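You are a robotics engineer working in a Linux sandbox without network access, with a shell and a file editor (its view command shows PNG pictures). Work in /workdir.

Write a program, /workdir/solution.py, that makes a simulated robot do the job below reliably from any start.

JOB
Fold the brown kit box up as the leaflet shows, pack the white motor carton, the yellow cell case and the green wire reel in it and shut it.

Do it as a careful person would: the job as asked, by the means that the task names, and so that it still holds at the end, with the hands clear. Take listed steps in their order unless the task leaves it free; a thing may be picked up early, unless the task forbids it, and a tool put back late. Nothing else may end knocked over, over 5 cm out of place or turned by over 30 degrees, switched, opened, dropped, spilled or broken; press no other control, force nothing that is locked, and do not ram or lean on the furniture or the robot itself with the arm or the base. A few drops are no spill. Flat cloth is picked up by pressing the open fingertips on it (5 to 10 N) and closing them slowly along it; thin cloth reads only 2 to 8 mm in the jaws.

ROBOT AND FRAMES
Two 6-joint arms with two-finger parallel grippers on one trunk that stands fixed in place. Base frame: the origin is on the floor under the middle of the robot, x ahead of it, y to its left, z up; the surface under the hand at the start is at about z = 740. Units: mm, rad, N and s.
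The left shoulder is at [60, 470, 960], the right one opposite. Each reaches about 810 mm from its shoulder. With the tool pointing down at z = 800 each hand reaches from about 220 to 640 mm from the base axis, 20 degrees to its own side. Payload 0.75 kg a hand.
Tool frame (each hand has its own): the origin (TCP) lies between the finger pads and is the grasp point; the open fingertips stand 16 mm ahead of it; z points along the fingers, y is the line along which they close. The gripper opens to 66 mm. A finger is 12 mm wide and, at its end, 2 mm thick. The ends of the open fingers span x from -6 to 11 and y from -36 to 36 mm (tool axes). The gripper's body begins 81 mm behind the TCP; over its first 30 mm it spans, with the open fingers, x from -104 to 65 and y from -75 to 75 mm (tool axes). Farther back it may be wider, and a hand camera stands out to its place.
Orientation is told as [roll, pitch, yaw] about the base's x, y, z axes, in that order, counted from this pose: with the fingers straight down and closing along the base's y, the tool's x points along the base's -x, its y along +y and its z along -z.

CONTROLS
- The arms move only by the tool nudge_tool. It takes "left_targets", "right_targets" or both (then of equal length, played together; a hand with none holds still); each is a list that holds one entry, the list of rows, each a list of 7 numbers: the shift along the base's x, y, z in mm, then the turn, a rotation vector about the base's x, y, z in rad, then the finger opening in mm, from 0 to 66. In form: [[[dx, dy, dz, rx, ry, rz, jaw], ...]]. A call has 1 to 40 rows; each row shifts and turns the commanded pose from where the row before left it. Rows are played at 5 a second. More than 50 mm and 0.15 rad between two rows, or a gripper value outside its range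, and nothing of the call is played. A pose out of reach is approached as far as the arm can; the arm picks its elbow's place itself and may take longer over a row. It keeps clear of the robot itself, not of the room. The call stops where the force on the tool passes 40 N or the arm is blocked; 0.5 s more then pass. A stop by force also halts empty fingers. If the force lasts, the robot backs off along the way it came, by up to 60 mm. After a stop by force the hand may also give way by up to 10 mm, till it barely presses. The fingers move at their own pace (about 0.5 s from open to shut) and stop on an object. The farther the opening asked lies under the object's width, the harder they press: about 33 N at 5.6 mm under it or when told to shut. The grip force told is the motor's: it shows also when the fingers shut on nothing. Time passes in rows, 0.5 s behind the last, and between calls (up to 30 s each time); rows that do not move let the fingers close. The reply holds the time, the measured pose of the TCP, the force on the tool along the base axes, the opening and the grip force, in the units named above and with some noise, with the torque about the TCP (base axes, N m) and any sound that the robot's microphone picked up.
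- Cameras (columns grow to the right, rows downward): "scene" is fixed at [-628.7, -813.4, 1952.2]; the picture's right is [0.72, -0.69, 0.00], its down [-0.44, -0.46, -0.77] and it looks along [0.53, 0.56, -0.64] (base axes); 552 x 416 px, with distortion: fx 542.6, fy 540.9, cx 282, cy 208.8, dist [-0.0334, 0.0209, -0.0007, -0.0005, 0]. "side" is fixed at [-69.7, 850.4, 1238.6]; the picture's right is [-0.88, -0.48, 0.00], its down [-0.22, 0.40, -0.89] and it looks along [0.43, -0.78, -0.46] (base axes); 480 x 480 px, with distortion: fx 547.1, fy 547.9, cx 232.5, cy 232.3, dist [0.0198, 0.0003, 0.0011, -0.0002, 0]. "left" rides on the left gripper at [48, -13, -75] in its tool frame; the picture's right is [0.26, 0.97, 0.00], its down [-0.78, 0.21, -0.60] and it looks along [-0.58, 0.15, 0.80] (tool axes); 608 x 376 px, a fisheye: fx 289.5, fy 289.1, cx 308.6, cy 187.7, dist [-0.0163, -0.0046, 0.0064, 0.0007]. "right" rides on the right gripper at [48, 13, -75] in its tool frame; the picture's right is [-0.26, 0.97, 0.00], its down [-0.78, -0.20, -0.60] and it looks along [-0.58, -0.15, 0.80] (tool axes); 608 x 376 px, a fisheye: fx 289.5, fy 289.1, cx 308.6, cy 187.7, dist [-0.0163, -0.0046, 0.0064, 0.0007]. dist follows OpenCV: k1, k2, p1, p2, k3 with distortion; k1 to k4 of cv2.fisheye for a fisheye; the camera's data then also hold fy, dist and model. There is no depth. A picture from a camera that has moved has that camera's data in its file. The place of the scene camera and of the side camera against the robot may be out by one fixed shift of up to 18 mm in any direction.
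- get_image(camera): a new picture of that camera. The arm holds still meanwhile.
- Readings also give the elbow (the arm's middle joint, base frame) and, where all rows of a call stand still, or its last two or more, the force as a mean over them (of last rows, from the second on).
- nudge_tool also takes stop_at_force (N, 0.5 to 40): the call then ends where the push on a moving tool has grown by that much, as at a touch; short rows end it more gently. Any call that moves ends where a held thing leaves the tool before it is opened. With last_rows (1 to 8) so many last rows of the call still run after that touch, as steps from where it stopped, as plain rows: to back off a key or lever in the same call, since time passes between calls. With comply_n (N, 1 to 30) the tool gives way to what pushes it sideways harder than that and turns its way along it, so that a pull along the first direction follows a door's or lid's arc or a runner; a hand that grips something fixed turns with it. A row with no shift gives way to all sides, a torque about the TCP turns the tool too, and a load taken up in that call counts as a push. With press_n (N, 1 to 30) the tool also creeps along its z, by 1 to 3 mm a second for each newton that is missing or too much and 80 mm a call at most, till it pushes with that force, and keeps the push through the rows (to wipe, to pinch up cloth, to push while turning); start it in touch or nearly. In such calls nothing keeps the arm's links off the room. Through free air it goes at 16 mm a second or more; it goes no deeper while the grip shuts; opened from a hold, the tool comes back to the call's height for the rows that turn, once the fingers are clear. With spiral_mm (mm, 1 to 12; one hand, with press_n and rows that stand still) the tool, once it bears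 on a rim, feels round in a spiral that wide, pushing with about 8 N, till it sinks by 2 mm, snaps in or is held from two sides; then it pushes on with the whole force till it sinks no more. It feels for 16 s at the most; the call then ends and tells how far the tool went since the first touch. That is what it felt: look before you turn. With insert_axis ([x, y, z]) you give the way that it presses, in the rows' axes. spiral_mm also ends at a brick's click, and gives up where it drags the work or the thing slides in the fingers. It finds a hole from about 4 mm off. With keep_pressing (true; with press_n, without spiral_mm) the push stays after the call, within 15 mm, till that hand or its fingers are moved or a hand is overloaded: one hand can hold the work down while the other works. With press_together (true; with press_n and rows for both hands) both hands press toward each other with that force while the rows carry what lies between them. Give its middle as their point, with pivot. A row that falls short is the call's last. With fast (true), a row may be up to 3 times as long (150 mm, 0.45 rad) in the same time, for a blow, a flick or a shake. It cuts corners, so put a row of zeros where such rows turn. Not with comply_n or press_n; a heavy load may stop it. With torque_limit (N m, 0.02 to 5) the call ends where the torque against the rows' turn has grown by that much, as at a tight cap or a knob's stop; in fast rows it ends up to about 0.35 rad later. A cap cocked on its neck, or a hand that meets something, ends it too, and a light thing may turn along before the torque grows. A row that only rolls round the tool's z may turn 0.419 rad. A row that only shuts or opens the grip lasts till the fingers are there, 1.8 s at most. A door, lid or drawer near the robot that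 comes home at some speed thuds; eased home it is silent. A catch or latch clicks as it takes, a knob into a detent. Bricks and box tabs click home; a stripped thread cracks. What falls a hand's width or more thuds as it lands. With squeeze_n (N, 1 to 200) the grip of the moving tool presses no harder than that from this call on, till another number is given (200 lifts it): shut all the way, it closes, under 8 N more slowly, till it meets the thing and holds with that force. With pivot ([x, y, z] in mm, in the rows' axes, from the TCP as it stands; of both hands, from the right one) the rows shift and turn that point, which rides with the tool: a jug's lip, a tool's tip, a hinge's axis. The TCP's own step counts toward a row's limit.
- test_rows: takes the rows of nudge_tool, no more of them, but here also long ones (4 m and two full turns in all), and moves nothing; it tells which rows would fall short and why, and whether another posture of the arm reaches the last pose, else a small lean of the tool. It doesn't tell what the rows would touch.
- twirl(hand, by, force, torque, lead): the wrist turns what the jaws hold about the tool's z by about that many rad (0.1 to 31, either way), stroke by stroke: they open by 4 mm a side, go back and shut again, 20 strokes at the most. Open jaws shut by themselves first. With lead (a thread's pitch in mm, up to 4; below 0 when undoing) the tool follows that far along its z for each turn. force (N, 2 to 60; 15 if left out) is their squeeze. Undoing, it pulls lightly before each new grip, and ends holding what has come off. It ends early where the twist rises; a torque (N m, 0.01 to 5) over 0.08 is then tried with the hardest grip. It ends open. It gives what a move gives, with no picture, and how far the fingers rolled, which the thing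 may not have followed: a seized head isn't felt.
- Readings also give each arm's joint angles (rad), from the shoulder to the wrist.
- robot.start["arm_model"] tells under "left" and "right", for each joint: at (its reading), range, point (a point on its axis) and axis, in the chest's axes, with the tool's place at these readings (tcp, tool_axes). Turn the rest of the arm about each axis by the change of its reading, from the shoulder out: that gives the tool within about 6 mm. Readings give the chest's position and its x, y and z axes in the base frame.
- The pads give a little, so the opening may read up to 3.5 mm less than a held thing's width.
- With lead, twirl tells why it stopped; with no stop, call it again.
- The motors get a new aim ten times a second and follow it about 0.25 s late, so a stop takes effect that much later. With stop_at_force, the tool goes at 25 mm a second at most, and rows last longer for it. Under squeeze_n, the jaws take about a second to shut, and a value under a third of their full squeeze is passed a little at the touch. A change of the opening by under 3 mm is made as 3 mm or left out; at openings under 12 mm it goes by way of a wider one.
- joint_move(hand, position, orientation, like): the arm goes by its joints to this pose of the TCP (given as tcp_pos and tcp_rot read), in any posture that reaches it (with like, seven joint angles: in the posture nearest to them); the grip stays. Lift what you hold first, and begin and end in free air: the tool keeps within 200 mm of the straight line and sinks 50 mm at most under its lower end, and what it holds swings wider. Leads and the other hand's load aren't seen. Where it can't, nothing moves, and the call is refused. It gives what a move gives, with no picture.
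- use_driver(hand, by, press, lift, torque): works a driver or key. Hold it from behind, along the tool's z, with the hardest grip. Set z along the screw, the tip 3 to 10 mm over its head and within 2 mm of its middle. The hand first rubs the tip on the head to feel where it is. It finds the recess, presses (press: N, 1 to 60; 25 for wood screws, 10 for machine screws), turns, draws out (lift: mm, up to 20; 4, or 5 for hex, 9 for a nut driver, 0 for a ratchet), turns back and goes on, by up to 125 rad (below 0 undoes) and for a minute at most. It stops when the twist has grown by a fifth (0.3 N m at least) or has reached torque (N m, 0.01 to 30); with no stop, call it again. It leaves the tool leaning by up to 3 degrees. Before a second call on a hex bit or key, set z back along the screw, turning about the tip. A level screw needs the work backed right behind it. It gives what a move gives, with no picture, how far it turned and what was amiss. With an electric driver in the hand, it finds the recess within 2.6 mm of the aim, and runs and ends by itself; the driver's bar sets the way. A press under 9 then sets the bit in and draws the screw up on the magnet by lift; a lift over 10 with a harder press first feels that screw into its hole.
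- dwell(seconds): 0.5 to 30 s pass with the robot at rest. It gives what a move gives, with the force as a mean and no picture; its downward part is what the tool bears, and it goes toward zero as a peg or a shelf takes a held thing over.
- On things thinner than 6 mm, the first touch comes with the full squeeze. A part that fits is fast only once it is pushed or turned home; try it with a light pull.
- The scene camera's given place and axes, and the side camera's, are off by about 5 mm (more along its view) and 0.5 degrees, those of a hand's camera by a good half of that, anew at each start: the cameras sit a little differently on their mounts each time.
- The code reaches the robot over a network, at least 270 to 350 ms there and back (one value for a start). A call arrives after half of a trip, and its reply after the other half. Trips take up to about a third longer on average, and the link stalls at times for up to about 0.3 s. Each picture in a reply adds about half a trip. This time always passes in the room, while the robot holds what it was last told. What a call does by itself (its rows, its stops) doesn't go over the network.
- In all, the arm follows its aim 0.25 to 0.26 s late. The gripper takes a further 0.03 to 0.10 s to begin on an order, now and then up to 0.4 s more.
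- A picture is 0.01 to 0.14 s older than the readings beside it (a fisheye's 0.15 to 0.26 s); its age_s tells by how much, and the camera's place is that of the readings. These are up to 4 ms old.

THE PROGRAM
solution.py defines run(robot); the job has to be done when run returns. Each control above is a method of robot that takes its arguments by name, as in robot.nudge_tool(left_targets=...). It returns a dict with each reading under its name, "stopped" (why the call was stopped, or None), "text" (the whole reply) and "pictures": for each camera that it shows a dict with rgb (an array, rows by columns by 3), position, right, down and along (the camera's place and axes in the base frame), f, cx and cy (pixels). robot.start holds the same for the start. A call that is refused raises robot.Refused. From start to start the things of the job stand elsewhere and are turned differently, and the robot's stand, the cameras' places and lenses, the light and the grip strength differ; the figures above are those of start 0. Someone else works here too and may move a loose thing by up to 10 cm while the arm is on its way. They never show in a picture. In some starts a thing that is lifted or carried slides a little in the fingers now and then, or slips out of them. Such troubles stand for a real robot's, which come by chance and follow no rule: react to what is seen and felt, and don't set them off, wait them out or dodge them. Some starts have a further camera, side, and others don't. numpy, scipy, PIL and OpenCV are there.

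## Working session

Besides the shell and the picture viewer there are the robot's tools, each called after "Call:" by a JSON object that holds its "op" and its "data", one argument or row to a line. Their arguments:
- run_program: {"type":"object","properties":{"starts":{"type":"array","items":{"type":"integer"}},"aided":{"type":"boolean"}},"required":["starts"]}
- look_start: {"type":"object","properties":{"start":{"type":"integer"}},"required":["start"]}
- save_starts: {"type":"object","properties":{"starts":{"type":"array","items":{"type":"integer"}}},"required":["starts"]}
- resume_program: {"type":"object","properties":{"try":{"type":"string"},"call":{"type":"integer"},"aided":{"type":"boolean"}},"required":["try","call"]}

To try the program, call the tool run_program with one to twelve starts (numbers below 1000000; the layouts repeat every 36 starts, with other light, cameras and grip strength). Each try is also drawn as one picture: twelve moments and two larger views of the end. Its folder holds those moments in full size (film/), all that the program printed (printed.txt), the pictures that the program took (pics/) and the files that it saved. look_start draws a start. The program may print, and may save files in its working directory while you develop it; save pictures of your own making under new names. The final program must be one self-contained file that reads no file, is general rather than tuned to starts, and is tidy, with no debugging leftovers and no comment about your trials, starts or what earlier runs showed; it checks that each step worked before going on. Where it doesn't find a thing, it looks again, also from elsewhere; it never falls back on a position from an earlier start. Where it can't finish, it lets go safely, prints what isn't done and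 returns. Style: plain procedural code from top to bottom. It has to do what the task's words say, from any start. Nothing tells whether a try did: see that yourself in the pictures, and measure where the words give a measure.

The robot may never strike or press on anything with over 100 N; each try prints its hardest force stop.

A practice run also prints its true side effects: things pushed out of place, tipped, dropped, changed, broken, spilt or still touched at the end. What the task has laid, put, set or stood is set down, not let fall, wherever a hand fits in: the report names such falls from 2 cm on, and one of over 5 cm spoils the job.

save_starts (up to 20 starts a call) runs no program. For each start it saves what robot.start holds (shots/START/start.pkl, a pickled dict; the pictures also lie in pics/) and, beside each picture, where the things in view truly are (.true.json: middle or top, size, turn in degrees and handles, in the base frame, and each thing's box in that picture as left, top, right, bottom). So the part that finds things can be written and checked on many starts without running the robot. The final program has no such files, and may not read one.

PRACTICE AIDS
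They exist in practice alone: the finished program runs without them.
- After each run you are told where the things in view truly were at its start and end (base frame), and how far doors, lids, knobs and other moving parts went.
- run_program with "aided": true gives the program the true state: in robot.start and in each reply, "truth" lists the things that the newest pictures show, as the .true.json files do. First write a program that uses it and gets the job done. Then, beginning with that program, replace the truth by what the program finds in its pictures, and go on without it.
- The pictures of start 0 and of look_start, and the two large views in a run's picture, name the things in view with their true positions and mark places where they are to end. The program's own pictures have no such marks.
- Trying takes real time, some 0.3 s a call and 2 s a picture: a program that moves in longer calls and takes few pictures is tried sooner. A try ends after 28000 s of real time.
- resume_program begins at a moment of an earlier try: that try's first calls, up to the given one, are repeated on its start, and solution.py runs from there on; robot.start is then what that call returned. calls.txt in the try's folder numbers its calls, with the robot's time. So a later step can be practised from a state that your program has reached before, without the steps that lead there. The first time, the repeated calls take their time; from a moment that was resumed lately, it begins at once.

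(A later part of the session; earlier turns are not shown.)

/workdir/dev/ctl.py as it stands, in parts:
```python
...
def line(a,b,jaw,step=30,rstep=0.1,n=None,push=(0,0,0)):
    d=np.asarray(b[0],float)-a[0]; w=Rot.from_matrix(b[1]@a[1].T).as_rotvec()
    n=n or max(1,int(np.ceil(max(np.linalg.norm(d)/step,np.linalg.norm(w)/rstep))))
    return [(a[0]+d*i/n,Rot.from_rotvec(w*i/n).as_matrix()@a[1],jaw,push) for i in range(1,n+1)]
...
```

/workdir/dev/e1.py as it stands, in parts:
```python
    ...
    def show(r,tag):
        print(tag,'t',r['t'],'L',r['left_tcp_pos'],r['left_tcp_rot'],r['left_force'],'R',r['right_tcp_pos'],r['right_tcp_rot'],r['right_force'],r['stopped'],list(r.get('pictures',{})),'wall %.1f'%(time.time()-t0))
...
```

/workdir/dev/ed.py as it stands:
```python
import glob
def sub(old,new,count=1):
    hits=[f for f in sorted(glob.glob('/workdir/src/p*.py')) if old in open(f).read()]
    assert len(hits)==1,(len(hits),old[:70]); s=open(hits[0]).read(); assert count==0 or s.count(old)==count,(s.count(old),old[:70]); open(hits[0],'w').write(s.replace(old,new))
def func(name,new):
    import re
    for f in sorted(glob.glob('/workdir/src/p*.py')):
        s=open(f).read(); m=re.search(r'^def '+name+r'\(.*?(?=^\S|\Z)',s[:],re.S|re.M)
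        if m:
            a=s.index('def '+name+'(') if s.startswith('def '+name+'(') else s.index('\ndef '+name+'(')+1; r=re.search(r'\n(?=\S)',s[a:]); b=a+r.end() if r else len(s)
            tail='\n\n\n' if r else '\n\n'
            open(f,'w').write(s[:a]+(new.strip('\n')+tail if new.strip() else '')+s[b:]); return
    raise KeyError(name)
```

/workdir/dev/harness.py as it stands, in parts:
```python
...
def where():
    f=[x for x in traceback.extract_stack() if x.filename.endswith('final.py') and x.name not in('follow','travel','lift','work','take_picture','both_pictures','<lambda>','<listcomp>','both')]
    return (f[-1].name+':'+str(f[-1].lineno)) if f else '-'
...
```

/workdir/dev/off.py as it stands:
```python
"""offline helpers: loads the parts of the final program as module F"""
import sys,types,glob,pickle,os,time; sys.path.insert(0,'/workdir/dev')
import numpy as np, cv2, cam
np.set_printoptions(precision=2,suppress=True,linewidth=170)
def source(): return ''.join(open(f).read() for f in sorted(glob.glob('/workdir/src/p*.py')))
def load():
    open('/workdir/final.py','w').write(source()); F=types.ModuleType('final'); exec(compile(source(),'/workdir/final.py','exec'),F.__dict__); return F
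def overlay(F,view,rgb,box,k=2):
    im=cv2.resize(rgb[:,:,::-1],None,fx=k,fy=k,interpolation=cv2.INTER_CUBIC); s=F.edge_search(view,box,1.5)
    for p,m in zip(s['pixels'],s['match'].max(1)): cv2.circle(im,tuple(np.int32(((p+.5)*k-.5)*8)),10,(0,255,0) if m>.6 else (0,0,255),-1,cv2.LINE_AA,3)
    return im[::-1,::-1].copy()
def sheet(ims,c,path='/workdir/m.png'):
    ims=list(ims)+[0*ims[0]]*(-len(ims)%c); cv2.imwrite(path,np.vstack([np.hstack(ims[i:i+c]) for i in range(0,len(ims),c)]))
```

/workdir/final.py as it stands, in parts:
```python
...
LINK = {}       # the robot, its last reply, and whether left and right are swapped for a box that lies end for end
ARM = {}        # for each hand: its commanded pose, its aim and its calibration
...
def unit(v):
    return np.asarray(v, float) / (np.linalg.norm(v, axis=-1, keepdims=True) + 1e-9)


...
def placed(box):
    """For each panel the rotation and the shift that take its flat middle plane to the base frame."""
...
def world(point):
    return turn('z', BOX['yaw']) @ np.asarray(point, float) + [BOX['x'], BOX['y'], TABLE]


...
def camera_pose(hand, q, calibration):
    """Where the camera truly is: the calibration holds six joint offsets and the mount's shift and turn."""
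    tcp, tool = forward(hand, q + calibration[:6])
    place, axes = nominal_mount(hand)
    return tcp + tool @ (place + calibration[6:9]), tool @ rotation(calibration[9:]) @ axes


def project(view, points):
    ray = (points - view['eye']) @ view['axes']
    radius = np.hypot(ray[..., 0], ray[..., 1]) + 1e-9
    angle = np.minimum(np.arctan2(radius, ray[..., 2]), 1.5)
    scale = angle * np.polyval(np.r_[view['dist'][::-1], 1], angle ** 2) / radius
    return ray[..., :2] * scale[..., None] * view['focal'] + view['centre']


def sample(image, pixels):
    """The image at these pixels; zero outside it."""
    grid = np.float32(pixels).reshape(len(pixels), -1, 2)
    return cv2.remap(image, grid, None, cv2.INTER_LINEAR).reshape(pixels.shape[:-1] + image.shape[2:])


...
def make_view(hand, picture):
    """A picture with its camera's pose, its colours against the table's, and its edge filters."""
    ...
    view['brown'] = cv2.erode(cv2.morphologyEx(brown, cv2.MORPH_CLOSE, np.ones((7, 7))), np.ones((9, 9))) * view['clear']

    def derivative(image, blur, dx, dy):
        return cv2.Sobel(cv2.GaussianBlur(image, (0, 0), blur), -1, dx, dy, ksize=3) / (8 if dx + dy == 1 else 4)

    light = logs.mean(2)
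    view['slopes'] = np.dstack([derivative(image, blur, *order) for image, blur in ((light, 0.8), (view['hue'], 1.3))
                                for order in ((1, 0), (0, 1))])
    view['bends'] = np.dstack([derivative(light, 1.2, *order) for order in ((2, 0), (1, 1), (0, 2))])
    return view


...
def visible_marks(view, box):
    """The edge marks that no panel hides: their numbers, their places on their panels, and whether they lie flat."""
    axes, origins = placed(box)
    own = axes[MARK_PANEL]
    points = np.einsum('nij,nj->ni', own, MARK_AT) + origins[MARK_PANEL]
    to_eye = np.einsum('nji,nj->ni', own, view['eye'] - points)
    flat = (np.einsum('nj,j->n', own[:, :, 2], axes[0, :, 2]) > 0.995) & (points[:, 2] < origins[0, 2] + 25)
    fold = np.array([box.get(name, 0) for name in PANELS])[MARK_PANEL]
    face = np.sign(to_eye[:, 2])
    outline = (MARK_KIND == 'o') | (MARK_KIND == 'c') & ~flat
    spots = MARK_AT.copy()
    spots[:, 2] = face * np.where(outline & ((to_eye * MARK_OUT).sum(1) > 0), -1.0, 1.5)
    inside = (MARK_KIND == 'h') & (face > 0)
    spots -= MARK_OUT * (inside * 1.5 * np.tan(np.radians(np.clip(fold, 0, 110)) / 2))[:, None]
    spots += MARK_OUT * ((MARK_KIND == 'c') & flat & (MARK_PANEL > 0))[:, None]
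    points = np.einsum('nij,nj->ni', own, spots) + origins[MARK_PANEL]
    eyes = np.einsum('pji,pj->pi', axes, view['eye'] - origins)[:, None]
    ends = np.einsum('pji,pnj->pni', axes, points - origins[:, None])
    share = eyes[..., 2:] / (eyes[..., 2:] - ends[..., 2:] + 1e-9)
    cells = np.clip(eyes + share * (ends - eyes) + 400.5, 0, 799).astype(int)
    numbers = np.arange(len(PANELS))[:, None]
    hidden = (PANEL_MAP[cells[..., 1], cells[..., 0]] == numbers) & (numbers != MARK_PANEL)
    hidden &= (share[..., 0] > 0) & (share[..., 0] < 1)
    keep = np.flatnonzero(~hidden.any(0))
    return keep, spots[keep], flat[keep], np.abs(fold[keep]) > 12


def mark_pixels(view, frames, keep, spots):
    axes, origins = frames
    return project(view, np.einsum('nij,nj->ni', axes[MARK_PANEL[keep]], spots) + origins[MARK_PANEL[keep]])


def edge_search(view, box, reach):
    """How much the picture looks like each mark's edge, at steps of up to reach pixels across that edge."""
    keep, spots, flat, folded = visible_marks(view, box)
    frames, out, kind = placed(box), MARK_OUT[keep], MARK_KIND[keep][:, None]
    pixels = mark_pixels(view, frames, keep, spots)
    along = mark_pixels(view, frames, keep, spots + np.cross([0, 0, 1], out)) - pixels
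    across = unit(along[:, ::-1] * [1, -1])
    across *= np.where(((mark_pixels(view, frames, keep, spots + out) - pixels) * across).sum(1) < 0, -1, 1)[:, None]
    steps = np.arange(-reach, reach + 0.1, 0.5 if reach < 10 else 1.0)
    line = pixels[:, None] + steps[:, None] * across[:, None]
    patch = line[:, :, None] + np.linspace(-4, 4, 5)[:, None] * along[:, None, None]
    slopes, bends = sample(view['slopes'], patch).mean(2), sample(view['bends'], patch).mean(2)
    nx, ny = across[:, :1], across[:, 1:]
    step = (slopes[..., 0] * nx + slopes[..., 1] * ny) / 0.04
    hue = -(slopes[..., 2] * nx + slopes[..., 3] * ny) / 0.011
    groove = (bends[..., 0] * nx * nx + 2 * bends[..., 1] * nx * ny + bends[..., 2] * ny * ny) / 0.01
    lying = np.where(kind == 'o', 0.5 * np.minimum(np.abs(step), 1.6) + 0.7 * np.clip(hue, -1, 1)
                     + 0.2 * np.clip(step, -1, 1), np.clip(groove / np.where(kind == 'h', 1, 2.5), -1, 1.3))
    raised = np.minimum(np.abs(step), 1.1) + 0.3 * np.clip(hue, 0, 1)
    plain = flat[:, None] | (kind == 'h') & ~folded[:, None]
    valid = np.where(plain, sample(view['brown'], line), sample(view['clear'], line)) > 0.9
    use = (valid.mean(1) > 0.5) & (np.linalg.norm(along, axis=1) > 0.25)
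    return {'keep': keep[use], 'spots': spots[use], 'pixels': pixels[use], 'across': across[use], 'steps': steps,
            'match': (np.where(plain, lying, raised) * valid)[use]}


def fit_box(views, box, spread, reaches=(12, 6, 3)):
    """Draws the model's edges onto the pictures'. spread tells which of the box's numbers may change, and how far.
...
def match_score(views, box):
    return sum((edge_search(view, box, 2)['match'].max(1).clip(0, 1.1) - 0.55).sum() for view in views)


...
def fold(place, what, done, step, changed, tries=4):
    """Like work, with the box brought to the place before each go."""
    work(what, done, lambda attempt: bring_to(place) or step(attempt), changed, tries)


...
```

```bash
cd /workdir/dev; cat > t.py <<'P'
from ed import *
sub("""    view['bends'] = np.dstack(""","""    view['steepest'] = cv2.dilate(np.hypot(*cv2.split(view['slopes'])[:2]), np.ones((7, 7)))
    view['bends'] = np.dstack(""")
sub("""    step = (slopes[..., 0] * nx + slopes[..., 1] * ny) / 0.04
""","""    step = (slopes[..., 0] * nx + slopes[..., 1] * ny) / 0.04
    crest = np.clip(np.abs(step) * 0.055 / (sample(view['steepest'], patch).mean(2) + 1e-6), 0, 1) ** 2
""")
sub("""    raised = np.minimum(np.abs(step), 1.1) + 0.3 * np.clip(hue, 0, 1)
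""","""    raised = (np.minimum(np.abs(step), 1.1) + 0.3 * np.clip(hue, 0, 1)) * crest
""")
P
python t.py; cat > ev.py <<'P'
import off,pickle,sys,time
import numpy as np, cv2
F=off.load()
def cached(run,only=None):
    for x,m,raw in pickle.load(open(f'/workdir/cache/{run}.pkl','rb')):
        if only and x['n'] not in only: continue
        F.LINK['mirror']=m; flip=np.diag([1,m,1]); V=[]
        for r in raw:
            h=r['hand']; F.ARM[h]=dict(q=r['q'],calibration=r['cal'],table=r['table'],brightest=np.where(cv2.dilate(np.uint8(r['clear']),np.ones((9,9)))>0,0,-9.).astype('f4'))
            eye,ax=F.camera_pose(h,r['q'],np.zeros(12)); ax=flip@ax
            v=F.make_view(h,dict(rgb=r['rgb'],position=flip@eye,right=ax[:,0],down=ax[:,1],along=ax[:,2],dist=r['dist'],f=r['focal'][0],fy=r['focal'][1],cx=r['centre'][0],cy=r['centre'][1])); v['rgb']=r['rgb']; V.append(v)
        yield x,V
if __name__=='__main__':
  for run in sys.argv[1:]:
    for x,V in cached(run):
        if not x['changed']: continue
        b=dict(x['before']); a=x['after']; t=x['true']; o=x['off'] if x['off'] is not None else np.zeros(2); b.update(x=t['x']+o[0],y=t['y']+o[1],yaw=t['yaw']); b=F.fit_box(V,b,{'x':3,'y':3,'yaw':1},(4,3))[0]; n=x['changed'][0]
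        A=np.arange(-48 if 'ear' in n else 0,111,3.); S=np.array([F.match_score(V,{**b,n:g}) for g in A]); k=S.argmax(); far=np.abs(A-A[k])>15; j=np.where(far,S,-999).argmax()
        print(run,x['n'],n,f"true {t[n]:.0f}{'' if n in x.get('fresh',[n]) else '?'} exp {x['before'][n]:.0f} -> {A[k]:.0f}  next {A[j]:.0f} by {S[k]-S[j]:.1f}")
P
python ev.py 077_start14 077_start8 083_start14 | grep -v " front true"
```

```text
077_start14 89 side+ true 0? exp 89 -> 96  next 78 by 57.6
077_start14 104 side- true 0? exp 89 -> 90  next 108 by 46.1
077_start14 115 front ear+ true 88 exp 88 -> 87  next -9 by 7.0
077_start14 126 front ear- true 88 exp 88 -> 87  next -9 by 5.4
077_start14 137 back ear+ true -41? exp 88 -> 90  next 72 by 8.7
077_start14 148 back ear- true 87 exp 88 -> 87  next 105 by 13.1
077_start8 80 side+ true 4 exp 0 -> 12  next 99 by 24.7
077_start8 102 side+ true 94 exp 89 -> 96  next 6 by 41.7
077_start8 112 side- true 0? exp 0 -> 3  next 21 by 47.6
077_start8 122 side- true 0? exp 1 -> 0  next 18 by 32.9
077_start8 132 side- true 0? exp 2 -> 3  next 21 by 41.5
077_start8 142 side- true 0? exp 3 -> 0  next 18 by 35.7
077_start8 152 side- true 0? exp 2 -> 0  next 18 by 41.5
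077_start8 167 side- true 0? exp 89 -> 90  next 72 by 31.0
077_start8 178 front ear+ true 88 exp 88 -> 87  next -6 by 9.9
077_start8 189 front ear- true 89 exp 88 -> 87  next -3 by 6.5
077_start8 200 back ear+ true -42? exp 88 -> 84  next 102 by 4.3
077_start8 209 back ear+ true -42? exp 3 -> 84  next 3 by 4.7
077_start8 220 back ear- true 89 exp 88 -> 87  next -12 by 11.6
083_start14 193 wing+ true 0? exp 0 -> 6  next 24 by 23.0
083_start14 203 wing+ true 0? exp 4 -> 6  next 24 by 20.3
083_start14 213 wing+ true 0? exp 0 -> 6  next 24 by 22.6
083_start14 223 wing+ true 0? exp 1 -> 6  next 24 by 24.5
083_start14 233 wing+ true 0? exp 4 -> 6  next 24 by 22.4
083_start14 247 wing+ true 51 exp 53 -> 51  next 105 by 5.4
083_start14 261 wing- true 56 exp 53 -> 3  next 60 by 4.9
083_start14 276 flap true 98 exp 91 -> 99  next 66 by 4.9
083_start14 294 back true 37 exp 38 -> 39  next 21 by 132.8
```

```bash
cd /workdir/dev; cat > t.py <<'P'
from ev import *
import collections
def feats(view,box,names):
    keep, spots, flat, folded = F.visible_marks(view, box); frames=F.placed(box); out=F.MARK_OUT[keep]; kind=F.MARK_KIND[keep]
    px=F.mark_pixels(view,frames,keep,spots); al=F.mark_pixels(view,frames,keep,spots+np.cross([0,0,1],out))-px; ac=F.unit(al[:,::-1]*[1,-1]); ac*=np.where(((F.mark_pixels(view,frames,keep,spots+out)-px)*ac).sum(1)<0,-1,1)[:,None]
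    st=np.arange(-1.5,1.6,.5); line=px[:,None]+st[:,None]*ac[:,None]; patch=line[:,:,None]+np.linspace(-4,4,5)[:,None]*al[:,None,None]
    s=F.sample(view['slopes'],patch).mean(2); step=(s[...,0]*ac[:,:1]+s[...,1]*ac[:,1:])/.04; top=F.sample(view['steepest'],patch).mean(2)/.04; i=np.abs(step).argmax(1); r=np.arange(len(i))
    ok=np.isin(F.MARK_PANEL[keep],[list(F.PANELS).index(n) for n in names])&(kind=='o')&(F.sample(view['clear'],line).mean(1)>.9)&(np.linalg.norm(al,axis=1)>.25)
    return np.c_[step[r,i],top[r,i],flat][ok]
D=collections.defaultdict(list)
for run in ('077_start14','077_start8','083_start14','067_start8','061_start5'):
    for k,(x,V) in enumerate(cached(run)):
        if k%2: continue
        t=x['true']; fr=x.get('fresh',[]); a=x['after']; b={**a,**{n:t[n] for n in fr}}
        for v in V:
            bb=F.fit_box([v],b,{'x':3,'y':3,'yaw':1},(4,3))[0]
            for g,names in (('wing',['wing+','wing-']),('flap',['flap']),('ear',[n for n in F.PANELS if 'ear' in n]),('side',['side+','side-'])):
                f=feats(v,bb,names)
                for fl in (0,1): D[run[4:],g,fl].append(f[f[:,2]==fl])
for k,v in sorted(D.items()):
    v=np.concatenate(v)
    if len(v)>20: print(k,len(v),'step',np.percentile(v[:,0],[5,25,50,75,95]),'ratio',np.percentile(np.abs(v[:,0])/v[:,1],[10,30,50]))
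P
python t.py
```

```text
('start14', 'ear', 0) 886 step [-2.85  3.05  5.08  6.38  8.08] ratio [0.48 0.75 0.83]
('start14', 'ear', 1) 144 step [0.71 1.09 1.29 1.85 3.45] ratio [0.56 0.73 0.8 ]
('start14', 'flap', 0) 40 step [2.02 2.81 6.26 6.74 8.62] ratio [0.59 0.83 0.87]
('start14', 'flap', 1) 376 step [0.89 1.15 1.32 1.54 2.45] ratio [0.66 0.77 0.83]
('start14', 'side', 0) 1503 step [-1.73  2.96  4.57  6.69  8.57] ratio [0.65 0.79 0.85]
('start14', 'side', 1) 120 step [1.01 1.26 1.42 1.51 1.71] ratio [0.74 0.83 0.86]
('start14', 'wing', 0) 361 step [-4.36  1.8   3.45  4.22  4.74] ratio [0.53 0.77 0.84]
('start14', 'wing', 1) 855 step [0.66 1.   1.19 1.42 2.08] ratio [0.59 0.75 0.81]
('start5', 'ear', 0) 154 step [-5.94 -2.49  1.46  2.29  3.04] ratio [0.33 0.65 0.76]
('start5', 'ear', 1) 481 step [-0.7   1.11  1.34  1.73  3.07] ratio [0.52 0.73 0.82]
('start5', 'flap', 1) 175 step [0.62 1.07 1.25 1.45 1.57] ratio [0.64 0.8  0.85]
('start5', 'side', 0) 109 step [0.88 1.8  2.47 3.04 3.26] ratio [0.66 0.81 0.88]
('start5', 'side', 1) 522 step [0.68 0.86 1.07 1.53 2.01] ratio [0.73 0.82 0.87]
('start5', 'wing', 1) 589 step [0.6  1.03 1.23 1.45 1.87] ratio [0.65 0.79 0.84]
('start8', 'ear', 0) 1115 step [-3.57  1.75  4.63  5.63  7.17] ratio [0.35 0.71 0.82]
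('start8', 'ear', 1) 577 step [0.38 1.04 1.34 1.83 3.67] ratio [0.53 0.72 0.79]
('start8', 'flap', 1) 535 step [0.79 1.03 1.17 1.3  1.47] ratio [0.71 0.8  0.84]
('start8', 'side', 0) 1583 step [-2.6   2.26  4.07  5.39  8.75] ratio [0.62 0.76 0.83]
('start8', 'side', 1) 568 step [0.88 1.11 1.31 1.5  1.82] ratio [0.75 0.84 0.88]
('start8', 'wing', 1) 1971 step [-1.74  1.09  1.29  1.51  1.88] ratio [0.54 0.76 0.83]
```

```bash
cd /workdir/dev; cat > t.py <<'P'
from ed import *
sub("""    crest = np.clip(np.abs(step) * 0.055 / (sample(view['steepest'], patch).mean(2) + 1e-6), 0, 1) ** 2
""","""    steepest = sample(view['steepest'], patch).mean(2) / 0.04 + 1e-6
""")
sub("""    raised = (np.minimum(np.abs(step), 1.1) + 0.3 * np.clip(hue, 0, 1)) * crest
""","""    lying *= np.clip(2.5 / steepest, 0, 1) ** 2
    raised = np.minimum(0.6 * np.log2(1 + np.abs(step)), 1.4) * np.clip(np.abs(step) / steepest / 0.7, 0, 1) ** 2
""")
sub("['match'].max(1).clip(0, 1.1) - 0.55)","['match'].max(1).clip(0, 1.4) - 0.55)")
sub("edge_search(view, box, 2)['match']","edge_search(view, box, 1.5)['match']")
P
python t.py; python ev.py 077_start14 077_start8 083_start14 067_start8 061_start5 059_start14 | grep -v " front true" | awk '{printf "%s | ", $0; if (NR%2==0) print ""}' | sed 's/_start/\//g'
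```

```text
077/14 89 side+ true 0? exp 89 -> 93  next 75 by 91.7 | 077/14 104 side- true 0? exp 89 -> 90  next 0 by 60.9 | 
077/14 115 front ear+ true 88 exp 88 -> 90  next 72 by 20.3 | 077/14 126 front ear- true 88 exp 88 -> 87  next 105 by 18.5 | 
077/14 137 back ear+ true -41? exp 88 -> 90  next 72 by 17.0 | 077/14 148 back ear- true 87 exp 88 -> 87  next 105 by 25.7 | 
077/8 80 side+ true 4 exp 0 -> 3  next 21 by 51.6 | 077/8 102 side+ true 94 exp 89 -> 96  next 21 by 66.4 | 
077/8 112 side- true 0? exp 0 -> 3  next 21 by 117.7 | 077/8 122 side- true 0? exp 1 -> 3  next 21 by 111.6 | 
077/8 132 side- true 0? exp 2 -> 3  next 21 by 113.6 | 077/8 142 side- true 0? exp 3 -> 3  next 21 by 107.8 | 
077/8 152 side- true 0? exp 2 -> 3  next 21 by 109.7 | 077/8 167 side- true 0? exp 89 -> 93  next 0 by 26.9 | 
077/8 178 front ear+ true 88 exp 88 -> 90  next 108 by 18.1 | 077/8 189 front ear- true 89 exp 88 -> 90  next 72 by 18.7 | 
077/8 200 back ear+ true -42? exp 88 -> 90  next 72 by 2.8 | 077/8 209 back ear+ true -42? exp 3 -> 87  next 69 by 4.7 | 
077/8 220 back ear- true 89 exp 88 -> 90  next 72 by 23.0 | 083/14 193 wing+ true 0? exp 0 -> 6  next 24 by 41.3 | 
083/14 203 wing+ true 0? exp 4 -> 0  next 18 by 37.8 | 083/14 213 wing+ true 0? exp 0 -> 0  next 18 by 38.8 | 
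083/14 223 wing+ true 0? exp 1 -> 0  next 18 by 39.9 | 083/14 233 wing+ true 0? exp 4 -> 0  next 18 by 39.6 | 
083/14 247 wing+ true 51 exp 53 -> 51  next 102 by 9.1 | 083/14 261 wing- true 56 exp 53 -> 3  next 57 by 32.0 | 
083/14 276 flap true 98 exp 91 -> 99  next 63 by 9.7 | 083/14 294 back true 37 exp 38 -> 39  next 21 by 172.3 | 
067/8 81 side+ true 0 exp 89 -> 12  next 30 by 43.2 | 067/8 92 side+ true 3 exp 89 -> 12  next 30 by 45.4 | 
067/8 110 side+ true 92 exp 89 -> 93  next 45 by 66.3 | 067/8 121 side- true 92 exp 89 -> 90  next 0 by 46.4 | 
067/8 132 front ear+ true 88 exp 88 -> 87  next 105 by 19.7 | 067/8 143 front ear- true 89 exp 88 -> 90  next 72 by 17.9 | 
067/8 154 back ear+ true -42? exp 88 -> 87  next 69 by 19.7 | 067/8 163 back ear- true 0? exp 3 -> -42  next -24 by 25.2 | 
067/8 172 back ear- true 0? exp 3 -> -33  next -12 by 20.9 | 067/8 183 back ear- true 0? exp 88 -> 90  next 108 by 24.0 | 
067/8 247 wing+ true 0 exp 53 -> 3  next 21 by 40.0 | 067/8 258 wing+ true 0 exp 53 -> 3  next 21 by 39.1 | 
067/8 269 wing+ true 0 exp 53 -> 3  next 21 by 38.5 | 067/8 280 wing+ true 0 exp 53 -> 3  next 21 by 39.7 | 
067/8 291 wing+ true 0 exp 53 -> 3  next 21 by 39.7 | 067/8 309 wing+ true 0 exp 53 -> 3  next 21 by 35.8 | 
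067/8 320 wing+ true 0 exp 53 -> 3  next 21 by 39.8 | 067/8 338 wing+ true 0 exp 53 -> 0  next 18 by 33.3 | 
061/5 105 side+ true 0 exp 0 -> 6  next 24 by 60.5 | 061/5 119 side+ true 0 exp 0 -> 6  next 24 by 59.4 | 
061/5 130 side+ true 25 exp 26 -> 12  next 30 by 8.9 | 061/5 145 side- true 0 exp 0 -> 3  next 105 by 104.0 | 
061/5 153 side- true 0 exp 0 -> 3  next 21 by 103.7 | 061/5 161 side- true 0 exp 0 -> 3  next 21 by 101.6 | 
061/5 169 side- true 0 exp 0 -> 3  next 105 by 102.3 | 061/5 177 side- true 1 exp 0 -> 3  next 21 by 99.6 | 
061/5 188 side- true 2 exp 26 -> 0  next 18 by 97.4 | 061/5 203 side- true 2 exp 2 -> 0  next 18 by 100.8 | 
059/14 95 side+ true 0 exp 0 -> 9  next 102 by 58.2 | 059/14 110 side+ true 5 exp 0 -> 3  next 21 by 50.9 | 
059/14 121 side+ true 27 exp 26 -> 3  next 30 by 6.7 | 059/14 139 side- true 22 exp 26 -> 3  next 27 by 34.4 | 
059/14 148 side+ true 78 exp 27 -> 75  next 99 by 13.7 | 059/14 157 side+ true 89 exp 78 -> 93  next 63 by 29.2 | 
059/14 174 side- true 90 exp 89 -> 87  next 3 by 15.0 | 059/14 185 front ear+ true 88 exp 88 -> 90  next 72 by 18.5 | 
059/14 196 front ear- true 88 exp 88 -> 90  next 72 by 14.9 | 059/14 207 back ear+ true -34 exp 88 -> 87  next 105 by 24.9 | 
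059/14 216 back ear+ true -34 exp -34 -> 90  next 72 by 22.9 | 059/14 225 back ear+ true -34 exp -34 -> 90  next 72 by 23.2 | 
```

```bash
cd /workdir/dev; cat > t.py <<'P'
from ed import *
sub("""    lying *= np.clip(2.5 / steepest, 0, 1) ** 2
""","""    lying *= np.where(kind == 'o', np.clip(2.5 / steepest, 0, 1) ** 2, 1)
""")
sub("""    plain = flat[:, None] | (kind == 'h') & ~folded[:, None]
    valid = np.where(plain, sample(view['brown'], line), sample(view['clear'], line)) > 0.9
""","""    match = np.where(flat[:, None] | (kind == 'h'), np.maximum(lying, 0.8 * raised * upright), raised)
    valid = sample(view['clear' if upright else 'brown'], line) > 0.9
""")
sub("'match': (np.where(plain, lying, raised) * valid)[use]}","'match': (match * valid)[use]}")
sub("    keep, spots, flat, folded = visible_marks(view, box)\n","    keep, spots, flat = visible_marks(view, box)\n    upright = 'z' not in box\n")
sub("return keep, spots[keep], flat[keep], np.abs(fold[keep]) > 12","return keep, spots[keep], flat[keep]")
P
python t.py; cat > ev.sh <<'P'
python ev.py "$@" | grep -v " front true" | sed 's/_start/\//g; s/ true / /; s/ exp [-0-9]*//; s/  next / \//' | awk '{printf "%s | ", $0; if (NR%4==0) print ""}'
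P
sh ev.sh 077_start14 077_start8 083_start14 067_start8 061_start5 059_start14
```

```text
077/14 89 side+ 0? -> 93 /0 by 80.5 | 077/14 104 side- 0? -> 90 /108 by 64.7 | 077/14 115 front ear+ 88 -> 87 /-9 by 7.3 | 077/14 126 front ear- 88 -> 87 /-9 by 8.8 | 
077/14 137 back ear+ -41? -> 90 /-3 by 12.3 | 077/14 148 back ear- 87 -> 84 /-15 by 14.1 | 077/8 80 side+ 4 -> 3 /21 by 16.4 | 077/8 102 side+ 94 -> 93 /6 by 58.4 | 
077/8 112 side- 0? -> 0 /18 by 72.9 | 077/8 122 side- 0? -> 0 /18 by 69.3 | 077/8 132 side- 0? -> 3 /21 by 76.0 | 077/8 142 side- 0? -> 3 /21 by 69.8 | 
077/8 152 side- 0? -> 3 /21 by 72.9 | 077/8 167 side- 0? -> 93 /75 by 43.5 | 077/8 178 front ear+ 88 -> 87 /-9 by 8.4 | 077/8 189 front ear- 89 -> 87 /-9 by 8.2 | 
077/8 200 back ear+ -42? -> 90 /-6 by 1.3 | 077/8 209 back ear+ -42? -> -6 /90 by 0.8 | 077/8 220 back ear- 89 -> 87 /-12 by 12.5 | 083/14 193 wing+ 0? -> 0 /18 by 4.2 | 
083/14 203 wing+ 0? -> 0 /18 by 6.0 | 083/14 213 wing+ 0? -> 0 /18 by 8.0 | 083/14 223 wing+ 0? -> 3 /21 by 11.2 | 083/14 233 wing+ 0? -> 3 /21 by 9.7 | 
083/14 247 wing+ 51 -> 54 /102 by 8.4 | 083/14 261 wing- 56 -> 3 /57 by 3.7 | 083/14 276 flap 98 -> 102 /60 by 7.8 | 083/14 294 back 37 -> 36 /54 by 170.1 | 
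067/8 81 side+ 0 -> 12 /30 by 11.2 | 067/8 92 side+ 3 -> 12 /30 by 13.6 | 067/8 110 side+ 92 -> 93 /45 by 61.6 | 067/8 121 side- 92 -> 90 /72 by 57.8 | 
067/8 132 front ear+ 88 -> 90 /6 by 11.9 | 067/8 143 front ear- 89 -> 90 /3 by 12.1 | 067/8 154 back ear+ -42? -> 87 /3 by 6.2 | 067/8 163 back ear- 0? -> -42 /-15 by 23.7 | 
067/8 172 back ear- 0? -> -33 /-15 by 20.1 | 067/8 183 back ear- 0? -> 93 /-15 by 12.3 | 067/8 247 wing+ 0 -> 3 /21 by 12.5 | 067/8 258 wing+ 0 -> 3 /21 by 11.6 | 
067/8 269 wing+ 0 -> 3 /21 by 11.9 | 067/8 280 wing+ 0 -> 3 /21 by 12.8 | 067/8 291 wing+ 0 -> 3 /21 by 13.2 | 067/8 309 wing+ 0 -> 3 /21 by 10.6 | 
067/8 320 wing+ 0 -> 0 /18 by 11.6 | 067/8 338 wing+ 0 -> 0 /18 by 8.2 | 061/5 105 side+ 0 -> 3 /21 by 20.2 | 061/5 119 side+ 0 -> 6 /24 by 20.7 | 
061/5 130 side+ 25 -> 27 /3 by 17.1 | 061/5 145 side- 0 -> 3 /21 by 65.2 | 061/5 153 side- 0 -> 0 /18 by 58.3 | 061/5 161 side- 0 -> 3 /21 by 60.9 | 
061/5 169 side- 0 -> 3 /21 by 62.1 | 061/5 177 side- 1 -> 3 /21 by 60.1 | 061/5 188 side- 2 -> 0 /18 by 58.8 | 061/5 203 side- 2 -> 0 /18 by 59.2 | 
059/14 95 side+ 0 -> 3 /21 by 24.0 | 059/14 110 side+ 5 -> 3 /21 by 15.1 | 059/14 121 side+ 27 -> 30 /3 by 12.4 | 059/14 139 side- 22 -> 27 /3 by 0.5 | 
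059/14 148 side+ 78 -> 78 /99 by 1.6 | 059/14 157 side+ 89 -> 93 /60 by 27.6 | 059/14 174 side- 90 -> 90 /108 by 25.1 | 059/14 185 front ear+ 88 -> 87 /105 by 15.4 | 
059/14 196 front ear- 88 -> 87 /69 by 13.4 | 059/14 207 back ear+ -34 -> 87 /-12 by 17.3 | 059/14 216 back ear+ -34 -> 87 /-12 by 18.5 | 059/14 225 back ear+ -34 -> 84 /-12 by 17.6 | 
```

```bash
cd /workdir/dev; cat > t.py <<'P'
from ev import *
ims=[]
def ov(v,box,names):
    k=4; im=cv2.resize(v['rgb'][:,:,::-1],None,fx=k,fy=k,interpolation=cv2.INTER_CUBIC); s=F.edge_search(v,box,1.5); sel=np.isin(F.MARK_PANEL[s['keep']],[list(F.PANELS).index(n) for n in names])
    for p,m in zip(s['pixels'][sel],s['match'].max(1)[sel]): cv2.circle(im,tuple(np.int32(((p+.5)*k-.5)*8)),14,(0,255,0) if m>1 else (0,255,255) if m>.55 else (0,0,255),-1,cv2.LINE_AA,3)
    c=np.int32(F.project(v,C)*k); im=cv2.copyMakeBorder(im,300,300,300,300,0); print(names,round(box[names[0]]),v['hand'],sel.sum(),(s['match'].max(1)[sel].clip(0,1.4)-.55).sum().round(1)); return im[c[1]+80:c[1]+520,c[0]+100:c[0]+500][::-1,::-1]
for run,n,name,alts,at in (('083_start14',261,'wing-',(56,3),(-100,230,15)),('077_start8',209,'back ear+',(88,-6),(80,100,25))):
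  for x,V in cached(run,(n,)):
    b=dict(x['before']); t=x['true']; o=x['off']; b.update(x=t['x']+o[0],y=t['y']+o[1],yaw=t['yaw']); b=F.fit_box(V,b,{'x':3,'y':3,'yaw':1},(4,3))[0]; F.BOX.update(b); C=F.world(at)
    for g in alts:
        for v in V: ims.append(ov(v,{**b,name:g},[name]))
off.sheet(ims,4)
P
python t.py
```

```text
['wing-'] 56 left 41 23.6
['wing-'] 56 right 41 19.7
['wing-'] 3 left 41 22.1
['wing-'] 3 right 41 25.0
['back ear+'] 88 left 19 11.3
['back ear+'] 88 right 16 7.8
['back ear+'] -6 left 20 2.5
['back ear+'] -6 right 16 1.4
```

View /workdir/m.png

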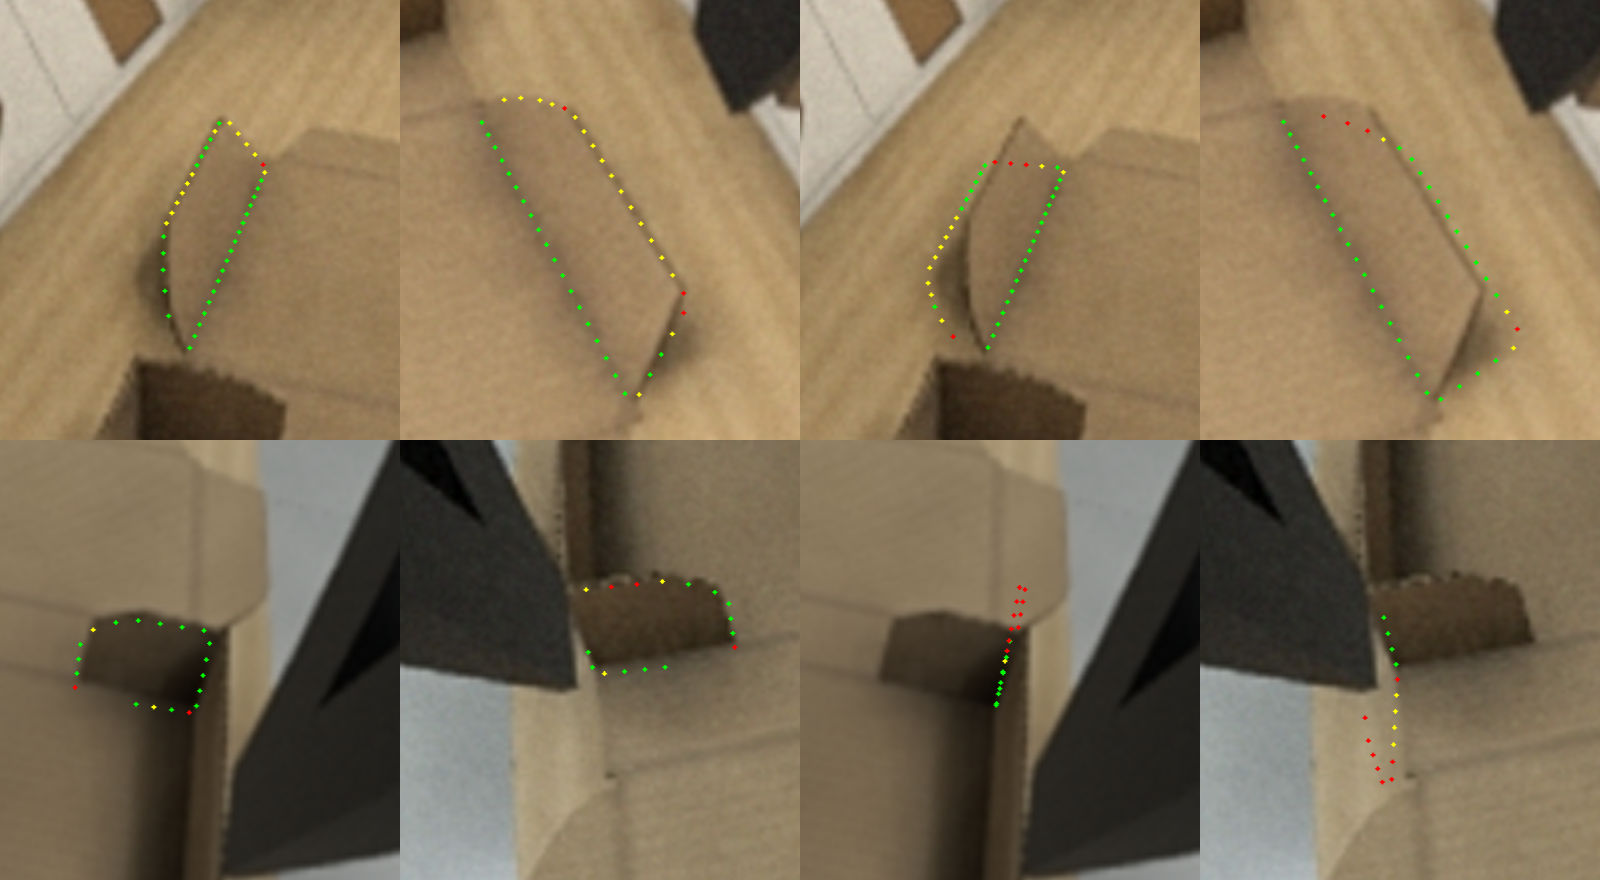

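```bash
cd /workdir/dev; cat > t.py <<'P'
from ed import *
sub("""    match = np.where(flat[:, None] | (kind == 'h'), np.maximum(lying, 0.8 * raised * upright), raised)
""","""    raised = np.maximum(raised, np.clip(groove / 2, 0, 1.4) * np.clip(3 / steepest, 0, 1) ** 2)
    match = np.where(flat[:, None] | (kind == 'h'), np.maximum(lying, 0.7 * raised * upright), raised)
""")
sub("'match': (match * valid)[use]}","'match': (match * valid)[use], 'flat': flat[use]}")
func('match_score','''
def match_score(views, box, name):
    """How well the edges of a panel and of those that hang on it show. Flat edges count less: shadows look like them."""
    family = [name]
    for other, panel in PANELS.items():
        family += [other] * (panel[0] in family)
    own = np.isin(MARK_PANEL, [list(PANELS).index(member) for member in family])
    searches = [edge_search(view, box, 1.5) for view in views]
    return sum((s['match'].max(1).clip(0, 1.4 - 0.5 * s['flat']) - 0.55) @ own[s['keep']] for s in searches)
''')
P
python t.py; sed -i 's/F.match_score(V,{\*\*b,n:g})/F.match_score(V,{**b,n:g},n)/' ev.py; sh ev.sh 077_start14 077_start8 083_start14 067_start8 061_start5 059_start14
```

```text
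077/14 89 side+ 0? -> 93 /9 by 80.4 | 077/14 104 side- 0? -> 93 /75 by 71.9 | 077/14 115 front ear+ 88 -> 87 /105 by 15.9 | 077/14 126 front ear- 88 -> 87 /105 by 15.6 | 
077/14 137 back ear+ -41? -> 90 /72 by 14.5 | 077/14 148 back ear- 87 -> 87 /-15 by 21.9 | 077/8 80 side+ 4 -> 99 /9 by 0.2 | 077/8 102 side+ 94 -> 93 /6 by 57.8 | 
077/8 112 side- 0? -> 6 /108 by 22.8 | 077/8 122 side- 0? -> 6 /105 by 12.6 | 077/8 132 side- 0? -> 6 /108 by 18.4 | 077/8 142 side- 0? -> 6 /105 by 19.8 | 
077/8 152 side- 0? -> 6 /105 by 21.8 | 077/8 167 side- 0? -> 93 /75 by 64.6 | 077/8 178 front ear+ 88 -> 87 /105 by 13.2 | 077/8 189 front ear- 89 -> 90 /72 by 16.3 | 
077/8 200 back ear+ -42? -> 90 /72 by 5.2 | 077/8 209 back ear+ -42? -> 90 /72 by 6.0 | 077/8 220 back ear- 89 -> 90 /72 by 20.5 | 083/14 193 wing+ 0? -> 6 /24 by 7.1 | 
083/14 203 wing+ 0? -> 6 /102 by 4.2 | 083/14 213 wing+ 0? -> 6 /24 by 7.3 | 083/14 223 wing+ 0? -> 6 /24 by 7.3 | 083/14 233 wing+ 0? -> 99 /6 by 0.3 | 
083/14 247 wing+ 51 -> 54 /102 by 9.5 | 083/14 261 wing- 56 -> 60 /42 by 10.5 | 083/14 276 flap 98 -> 102 /60 by 7.4 | 083/14 294 back 37 -> 36 /54 by 93.6 | 
067/8 81 side+ 0 -> 12 /30 by 13.7 | 067/8 92 side+ 3 -> 12 /30 by 17.4 | 067/8 110 side+ 92 -> 93 /45 by 63.7 | 067/8 121 side- 92 -> 93 /75 by 60.6 | 
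067/8 132 front ear+ 88 -> 90 /3 by 16.0 | 067/8 143 front ear- 89 -> 90 /72 by 15.2 | 067/8 154 back ear+ -42? -> 87 /3 by 15.6 | 067/8 163 back ear- 0? -> -42 /87 by 15.1 | 
067/8 172 back ear- 0? -> -33 /87 by 13.3 | 067/8 183 back ear- 0? -> 90 /-15 by 21.9 | 067/8 247 wing+ 0 -> 9 /30 by 3.4 | 067/8 258 wing+ 0 -> 6 /24 by 2.5 | 
067/8 269 wing+ 0 -> 6 /24 by 4.0 | 067/8 280 wing+ 0 -> 6 /24 by 4.4 | 067/8 291 wing+ 0 -> 6 /24 by 5.2 | 067/8 309 wing+ 0 -> 6 /99 by 4.6 | 
067/8 320 wing+ 0 -> 6 /33 by 6.5 | 067/8 338 wing+ 0 -> 6 /102 by 3.5 | 061/5 105 side+ 0 -> 6 /99 by 14.7 | 061/5 119 side+ 0 -> 6 /99 by 18.0 | 
061/5 130 side+ 25 -> 27 /96 by 9.5 | 061/5 145 side- 0 -> 6 /108 by 15.4 | 061/5 153 side- 0 -> 6 /105 by 19.6 | 061/5 161 side- 0 -> 6 /108 by 16.4 | 
061/5 169 side- 0 -> 6 /108 by 15.7 | 061/5 177 side- 1 -> 6 /108 by 19.2 | 061/5 188 side- 2 -> 6 /99 by 29.3 | 061/5 203 side- 2 -> 6 /105 by 20.4 | 
059/14 95 side+ 0 -> 6 /102 by 3.9 | 059/14 110 side+ 5 -> 99 /6 by 7.4 | 059/14 121 side+ 27 -> 30 /99 by 0.3 | 059/14 139 side- 22 -> 105 /27 by 16.3 | 
059/14 148 side+ 78 -> 78 /102 by 11.4 | 059/14 157 side+ 89 -> 93 /60 by 31.2 | 059/14 174 side- 90 -> 90 /108 by 3.9 | 059/14 185 front ear+ 88 -> 90 /72 by 13.1 | 
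059/14 196 front ear- 88 -> 87 /69 by 15.0 | 059/14 207 back ear+ -34 -> 87 /105 by 21.9 | 059/14 216 back ear+ -34 -> 87 /6 by 21.1 | 059/14 225 back ear+ -34 -> 87 /6 by 22.4 | 
```

```bash
cd /workdir/dev; cat > t.py <<'P'
from ed import *
sub("return keep, spots[keep], flat[keep]","return keep, spots[keep], flat[keep], np.abs(unit(to_eye)[keep, 2])")
sub("    keep, spots, flat = visible_marks(view, box)\n","    keep, spots, flat, facing = visible_marks(view, box)\n")
sub("'flat': flat[use]}","'flat': flat[use], 'facing': facing[use]}")
sub(""" - 0.55) @ own[s['keep']] for s in searches)""",""" - 0.55) @ (own[s['keep']] * np.minimum(s['facing'] / 0.25, 1) ** 2)
               for s in searches)""")
sub("1.4 - 0.5 * s['flat']","1.4 - 0.4 * s['flat']")
P
python t.py; sed -i "s/else 0,111,3.)/else 0,97,3.)/" ev.py;  sh ev.sh 077_start14 077_start8 083_start14 067_start8 061_start5 059_start14
```

```text
077/14 89 side+ 0? -> 90 /9 by 32.4 | 077/14 104 side- 0? -> 90 /72 by 62.7 | 077/14 115 front ear+ 88 -> 87 /69 by 19.6 | 077/14 126 front ear- 88 -> 87 /69 by 16.4 | 
077/14 137 back ear+ -41? -> 90 /72 by 14.5 | 077/14 148 back ear- 87 -> 87 /69 by 24.3 | 077/8 80 side+ 4 -> 9 /27 by 23.3 | 077/8 102 side+ 94 -> 90 /6 by 8.3 | 
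077/8 112 side- 0? -> 6 /51 by 28.7 | 077/8 122 side- 0? -> 6 /54 by 26.0 | 077/8 132 side- 0? -> 6 /51 by 29.5 | 077/8 142 side- 0? -> 6 /48 by 21.3 | 
077/8 152 side- 0? -> 6 /24 by 26.4 | 077/8 167 side- 0? -> 87 /69 by 55.6 | 077/8 178 front ear+ 88 -> 87 /69 by 20.5 | 077/8 189 front ear- 89 -> 90 /72 by 16.3 | 
077/8 200 back ear+ -42? -> 90 /72 by 5.2 | 077/8 209 back ear+ -42? -> 90 /72 by 6.0 | 077/8 220 back ear- 89 -> 90 /72 by 20.5 | 083/14 193 wing+ 0? -> 6 /24 by 7.1 | 
083/14 203 wing+ 0? -> 6 /24 by 5.1 | 083/14 213 wing+ 0? -> 6 /24 by 7.3 | 083/14 223 wing+ 0? -> 6 /24 by 7.3 | 083/14 233 wing+ 0? -> 6 /24 by 5.6 | 
083/14 247 wing+ 51 -> 54 /36 by 19.0 | 083/14 261 wing- 56 -> 60 /42 by 10.5 | 083/14 276 flap 98 -> 96 /21 by 17.8 | 083/14 294 back 37 -> 36 /54 by 67.0 | 
067/8 81 side+ 0 -> 12 /30 by 11.8 | 067/8 92 side+ 3 -> 12 /30 by 14.2 | 067/8 110 side+ 92 -> 87 /45 by 19.0 | 067/8 121 side- 92 -> 87 /69 by 61.6 | 
067/8 132 front ear+ 88 -> 90 /72 by 16.7 | 067/8 143 front ear- 89 -> 90 /72 by 15.2 | 067/8 154 back ear+ -42? -> 87 /69 by 17.2 | 067/8 163 back ear- 0? -> -42 /87 by 15.1 | 
067/8 172 back ear- 0? -> -33 /87 by 11.3 | 067/8 183 back ear- 0? -> 90 /72 by 26.1 | 067/8 247 wing+ 0 -> 9 /30 by 3.4 | 067/8 258 wing+ 0 -> 6 /24 by 2.5 | 
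067/8 269 wing+ 0 -> 6 /24 by 4.0 | 067/8 280 wing+ 0 -> 6 /24 by 4.4 | 067/8 291 wing+ 0 -> 6 /24 by 5.2 | 067/8 309 wing+ 0 -> 6 /24 by 6.7 | 
067/8 320 wing+ 0 -> 6 /33 by 6.5 | 067/8 338 wing+ 0 -> 6 /36 by 6.4 | 061/5 105 side+ 0 -> 6 /24 by 23.5 | 061/5 119 side+ 0 -> 6 /24 by 24.2 | 
061/5 130 side+ 25 -> 27 /9 by 19.8 | 061/5 145 side- 0 -> 6 /51 by 27.7 | 061/5 153 side- 0 -> 6 /24 by 26.7 | 061/5 161 side- 0 -> 6 /51 by 28.4 | 
061/5 169 side- 0 -> 6 /51 by 29.1 | 061/5 177 side- 1 -> 6 /24 by 28.4 | 061/5 188 side- 2 -> 6 /24 by 31.4 | 061/5 203 side- 2 -> 6 /24 by 29.5 | 
059/14 95 side+ 0 -> 6 /24 by 23.5 | 059/14 110 side+ 5 -> 6 /24 by 12.3 | 059/14 121 side+ 27 -> 30 /12 by 16.2 | 059/14 139 side- 22 -> 27 /9 by 15.8 | 
059/14 148 side+ 78 -> 78 /60 by 27.3 | 059/14 157 side+ 89 -> 57 /39 by 10.9 | 059/14 174 side- 90 -> 87 /39 by 26.4 | 059/14 185 front ear+ 88 -> 90 /72 by 13.1 | 
059/14 196 front ear- 88 -> 87 /69 by 15.0 | 059/14 207 back ear+ -34 -> 87 /69 by 22.7 | 059/14 216 back ear+ -34 -> 87 /69 by 23.2 | 059/14 225 back ear+ -34 -> 87 /69 by 23.4 | 
```

```bash
cd /workdir/dev; cat > t.py <<'P'
from ed import *
func('settle','''
def likely_folds(views, box, name):
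    """The ways in which a crease may stand; the front wall's three creases go together, as do back wall and lid."""
    if name == 'front':
        names, keys = ('front', 'top', 'inner'), ((0, 0, 0), (0, 1, 15), (10, 10, 35), (28, 28, 50), (44, 52, 58), (52, 38, 78),
                                                  (70, 60, 85), (90, 86, 94))
    elif name == 'back':
        names, keys = ('back', 'lid'), ((0, 0), (18, 8), (37, 17), (48, 28), (60, 38), (75, 45), (88, 55), (90, 71), (90, 89))
    else:
        return [{**box, name: angle} for angle in np.arange(-48.0 if 'ear' in name else 0.0, 97, 3)]
    return [fit_box(views, {**box, **dict(zip(names, key))}, dict.fromkeys(names, 5), (12, 6, 3))[0] for key in keys]


def settle(views, box):
    """The box's place that fits the views best, from this first guess on, and the share of its edges that they show."""
    box, _, found, count = fit_box(views, box, {'x': 20, 'y': 20, 'yaw': 6}, (24, 12, 6, 3))
    return box, found / (count + 10)
''')
P
python t.py; cat > t.py <<'P'
from ev import *
for run in ('077_start14','077_start8','083_start14','067_start8'):
    for x,V in cached(run):
        if not x['changed'] or x['changed'][0] not in('front','back'): continue
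        b=dict(x['before']); t=x['true']; o=x['off']; n=x['changed'][0]; b.update({k:t[k] for k in x.get('fresh',[]) if k not in('front','top','inner','back','lid')}); b.update(x=t['x']+o[0],y=t['y']+o[1],yaw=t['yaw']); t0=time.time(); b,sh=F.settle(V,b); t1=time.time()
        names=('front','top','inner') if n=='front' else ('back','lid')
        G=sorted([(F.match_score(V,g,n),[round(g[k]) for k in names]) for g in F.likely_folds(V,b,n)],reverse=True)
        print(run,x['n'],[round(t[k]) for k in names],f'{sh:.2f} {t1-t0:.2f}s {time.time()-t1:.2f}s',' '.join(f'{g}:{s:.0f}' for s,g in G[:4]))
P
python t.py
```

```text
077_start14 176 [52, 33, 79] 0.89 0.06s 0.36s [100, 72, 112]:74 [18, 38, 41]:50 [28, 25, 12]:44 [54, 35, 73]:42
077_start14 187 [52, 41, 78] 0.91 0.05s 0.37s [109, 75, 125]:74 [51, 56, 61]:43 [53, 41, 76]:43 [13, 51, 38]:39
077_start14 204 [45, 53, 57] 0.88 0.06s 0.35s [94, 69, 112]:69 [49, 39, 69]:46 [25, 18, 17]:46 [47, 54, 54]:45
077_start14 214 [43, 53, 61] 0.87 0.06s 0.34s [92, 79, 104]:58 [44, 59, 53]:51 [21, 24, 16]:46 [46, 41, 70]:44
077_start14 231 [42, 53, 61] 0.87 0.06s 0.34s [89, 82, 101]:54 [22, 16, 22]:51 [44, 41, 70]:48 [43, 55, 57]:48
077_start14 242 [42, 53, 63] 0.87 0.06s 0.34s [101, 55, 125]:49 [20, 22, 19]:49 [19, 23, 17]:47 [23, 27, 31]:46
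077_start8 240 [52, 40, 76] 0.88 0.05s 0.41s [101, 81, 104]:70 [52, 31, 70]:48 [50, 42, 59]:48 [54, 44, 68]:45
077_start8 256 [52, 42, 74] 0.90 0.06s 0.39s [53, 32, 69]:53 [52, 42, 59]:53 [109, 57, 145]:53 [54, 48, 66]:48
077_start8 274 [52, 49, 63] 0.89 0.06s 0.40s [92, 93, 93]:69 [56, 36, 71]:44 [54, 53, 55]:41 [32, 6, 24]:38
077_start8 290 [52, 48, 73] 0.91 0.06s 0.41s [110, 70, 139]:61 [51, 32, 71]:55 [50, 42, 62]:55 [54, 50, 68]:50
077_start8 307 [52, 52, 40] 0.88 0.06s 0.41s [55, 39, 51]:61 [50, 26, 70]:57 [72, 64, 85]:43 [34, -19, -29]:42
077_start8 317 [52, 52, 49] 0.89 0.07s 0.41s [32, 13, 36]:46 [82, 76, 101]:45 [50, 30, 74]:44 [47, 61, 44]:44
083_start14 177 [89, 88, 92] 0.93 0.07s 0.39s [91, 91, 91]:107 [90, 48, 77]:67 [15, 15, 37]:34 [56, 34, 75]:31
083_start14 294 [37, 17] 0.91 0.06s 0.36s [40, 14]:131 [38, 42]:55 [65, 133]:51 [65, 112]:40
067_start8 193 [0, 9, 1] 0.90 0.07s 0.41s [2, -7, 13]:48 [2, -3, 9]:47 [94, 121, 73]:44 [4, 76, 44]:40
067_start8 203 [8, 10, 1] 0.92 0.07s 0.42s [9, -3, 13]:68 [9, 1, 8]:67 [96, 117, 76]:52 [12, 67, 38]:34
067_start8 219 [51, 57, 34] 0.89 0.07s 0.41s [56, 42, 48]:62 [51, 26, 69]:55 [35, -25, -23]:43 [36, -19, -30]:43
067_start8 236 [90, 95, 84] 0.94 0.07s 0.41s [91, 86, 95]:108 [24, 43, 30]:54 [66, 111, 49]:33 [61, 32, 71]:29
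```

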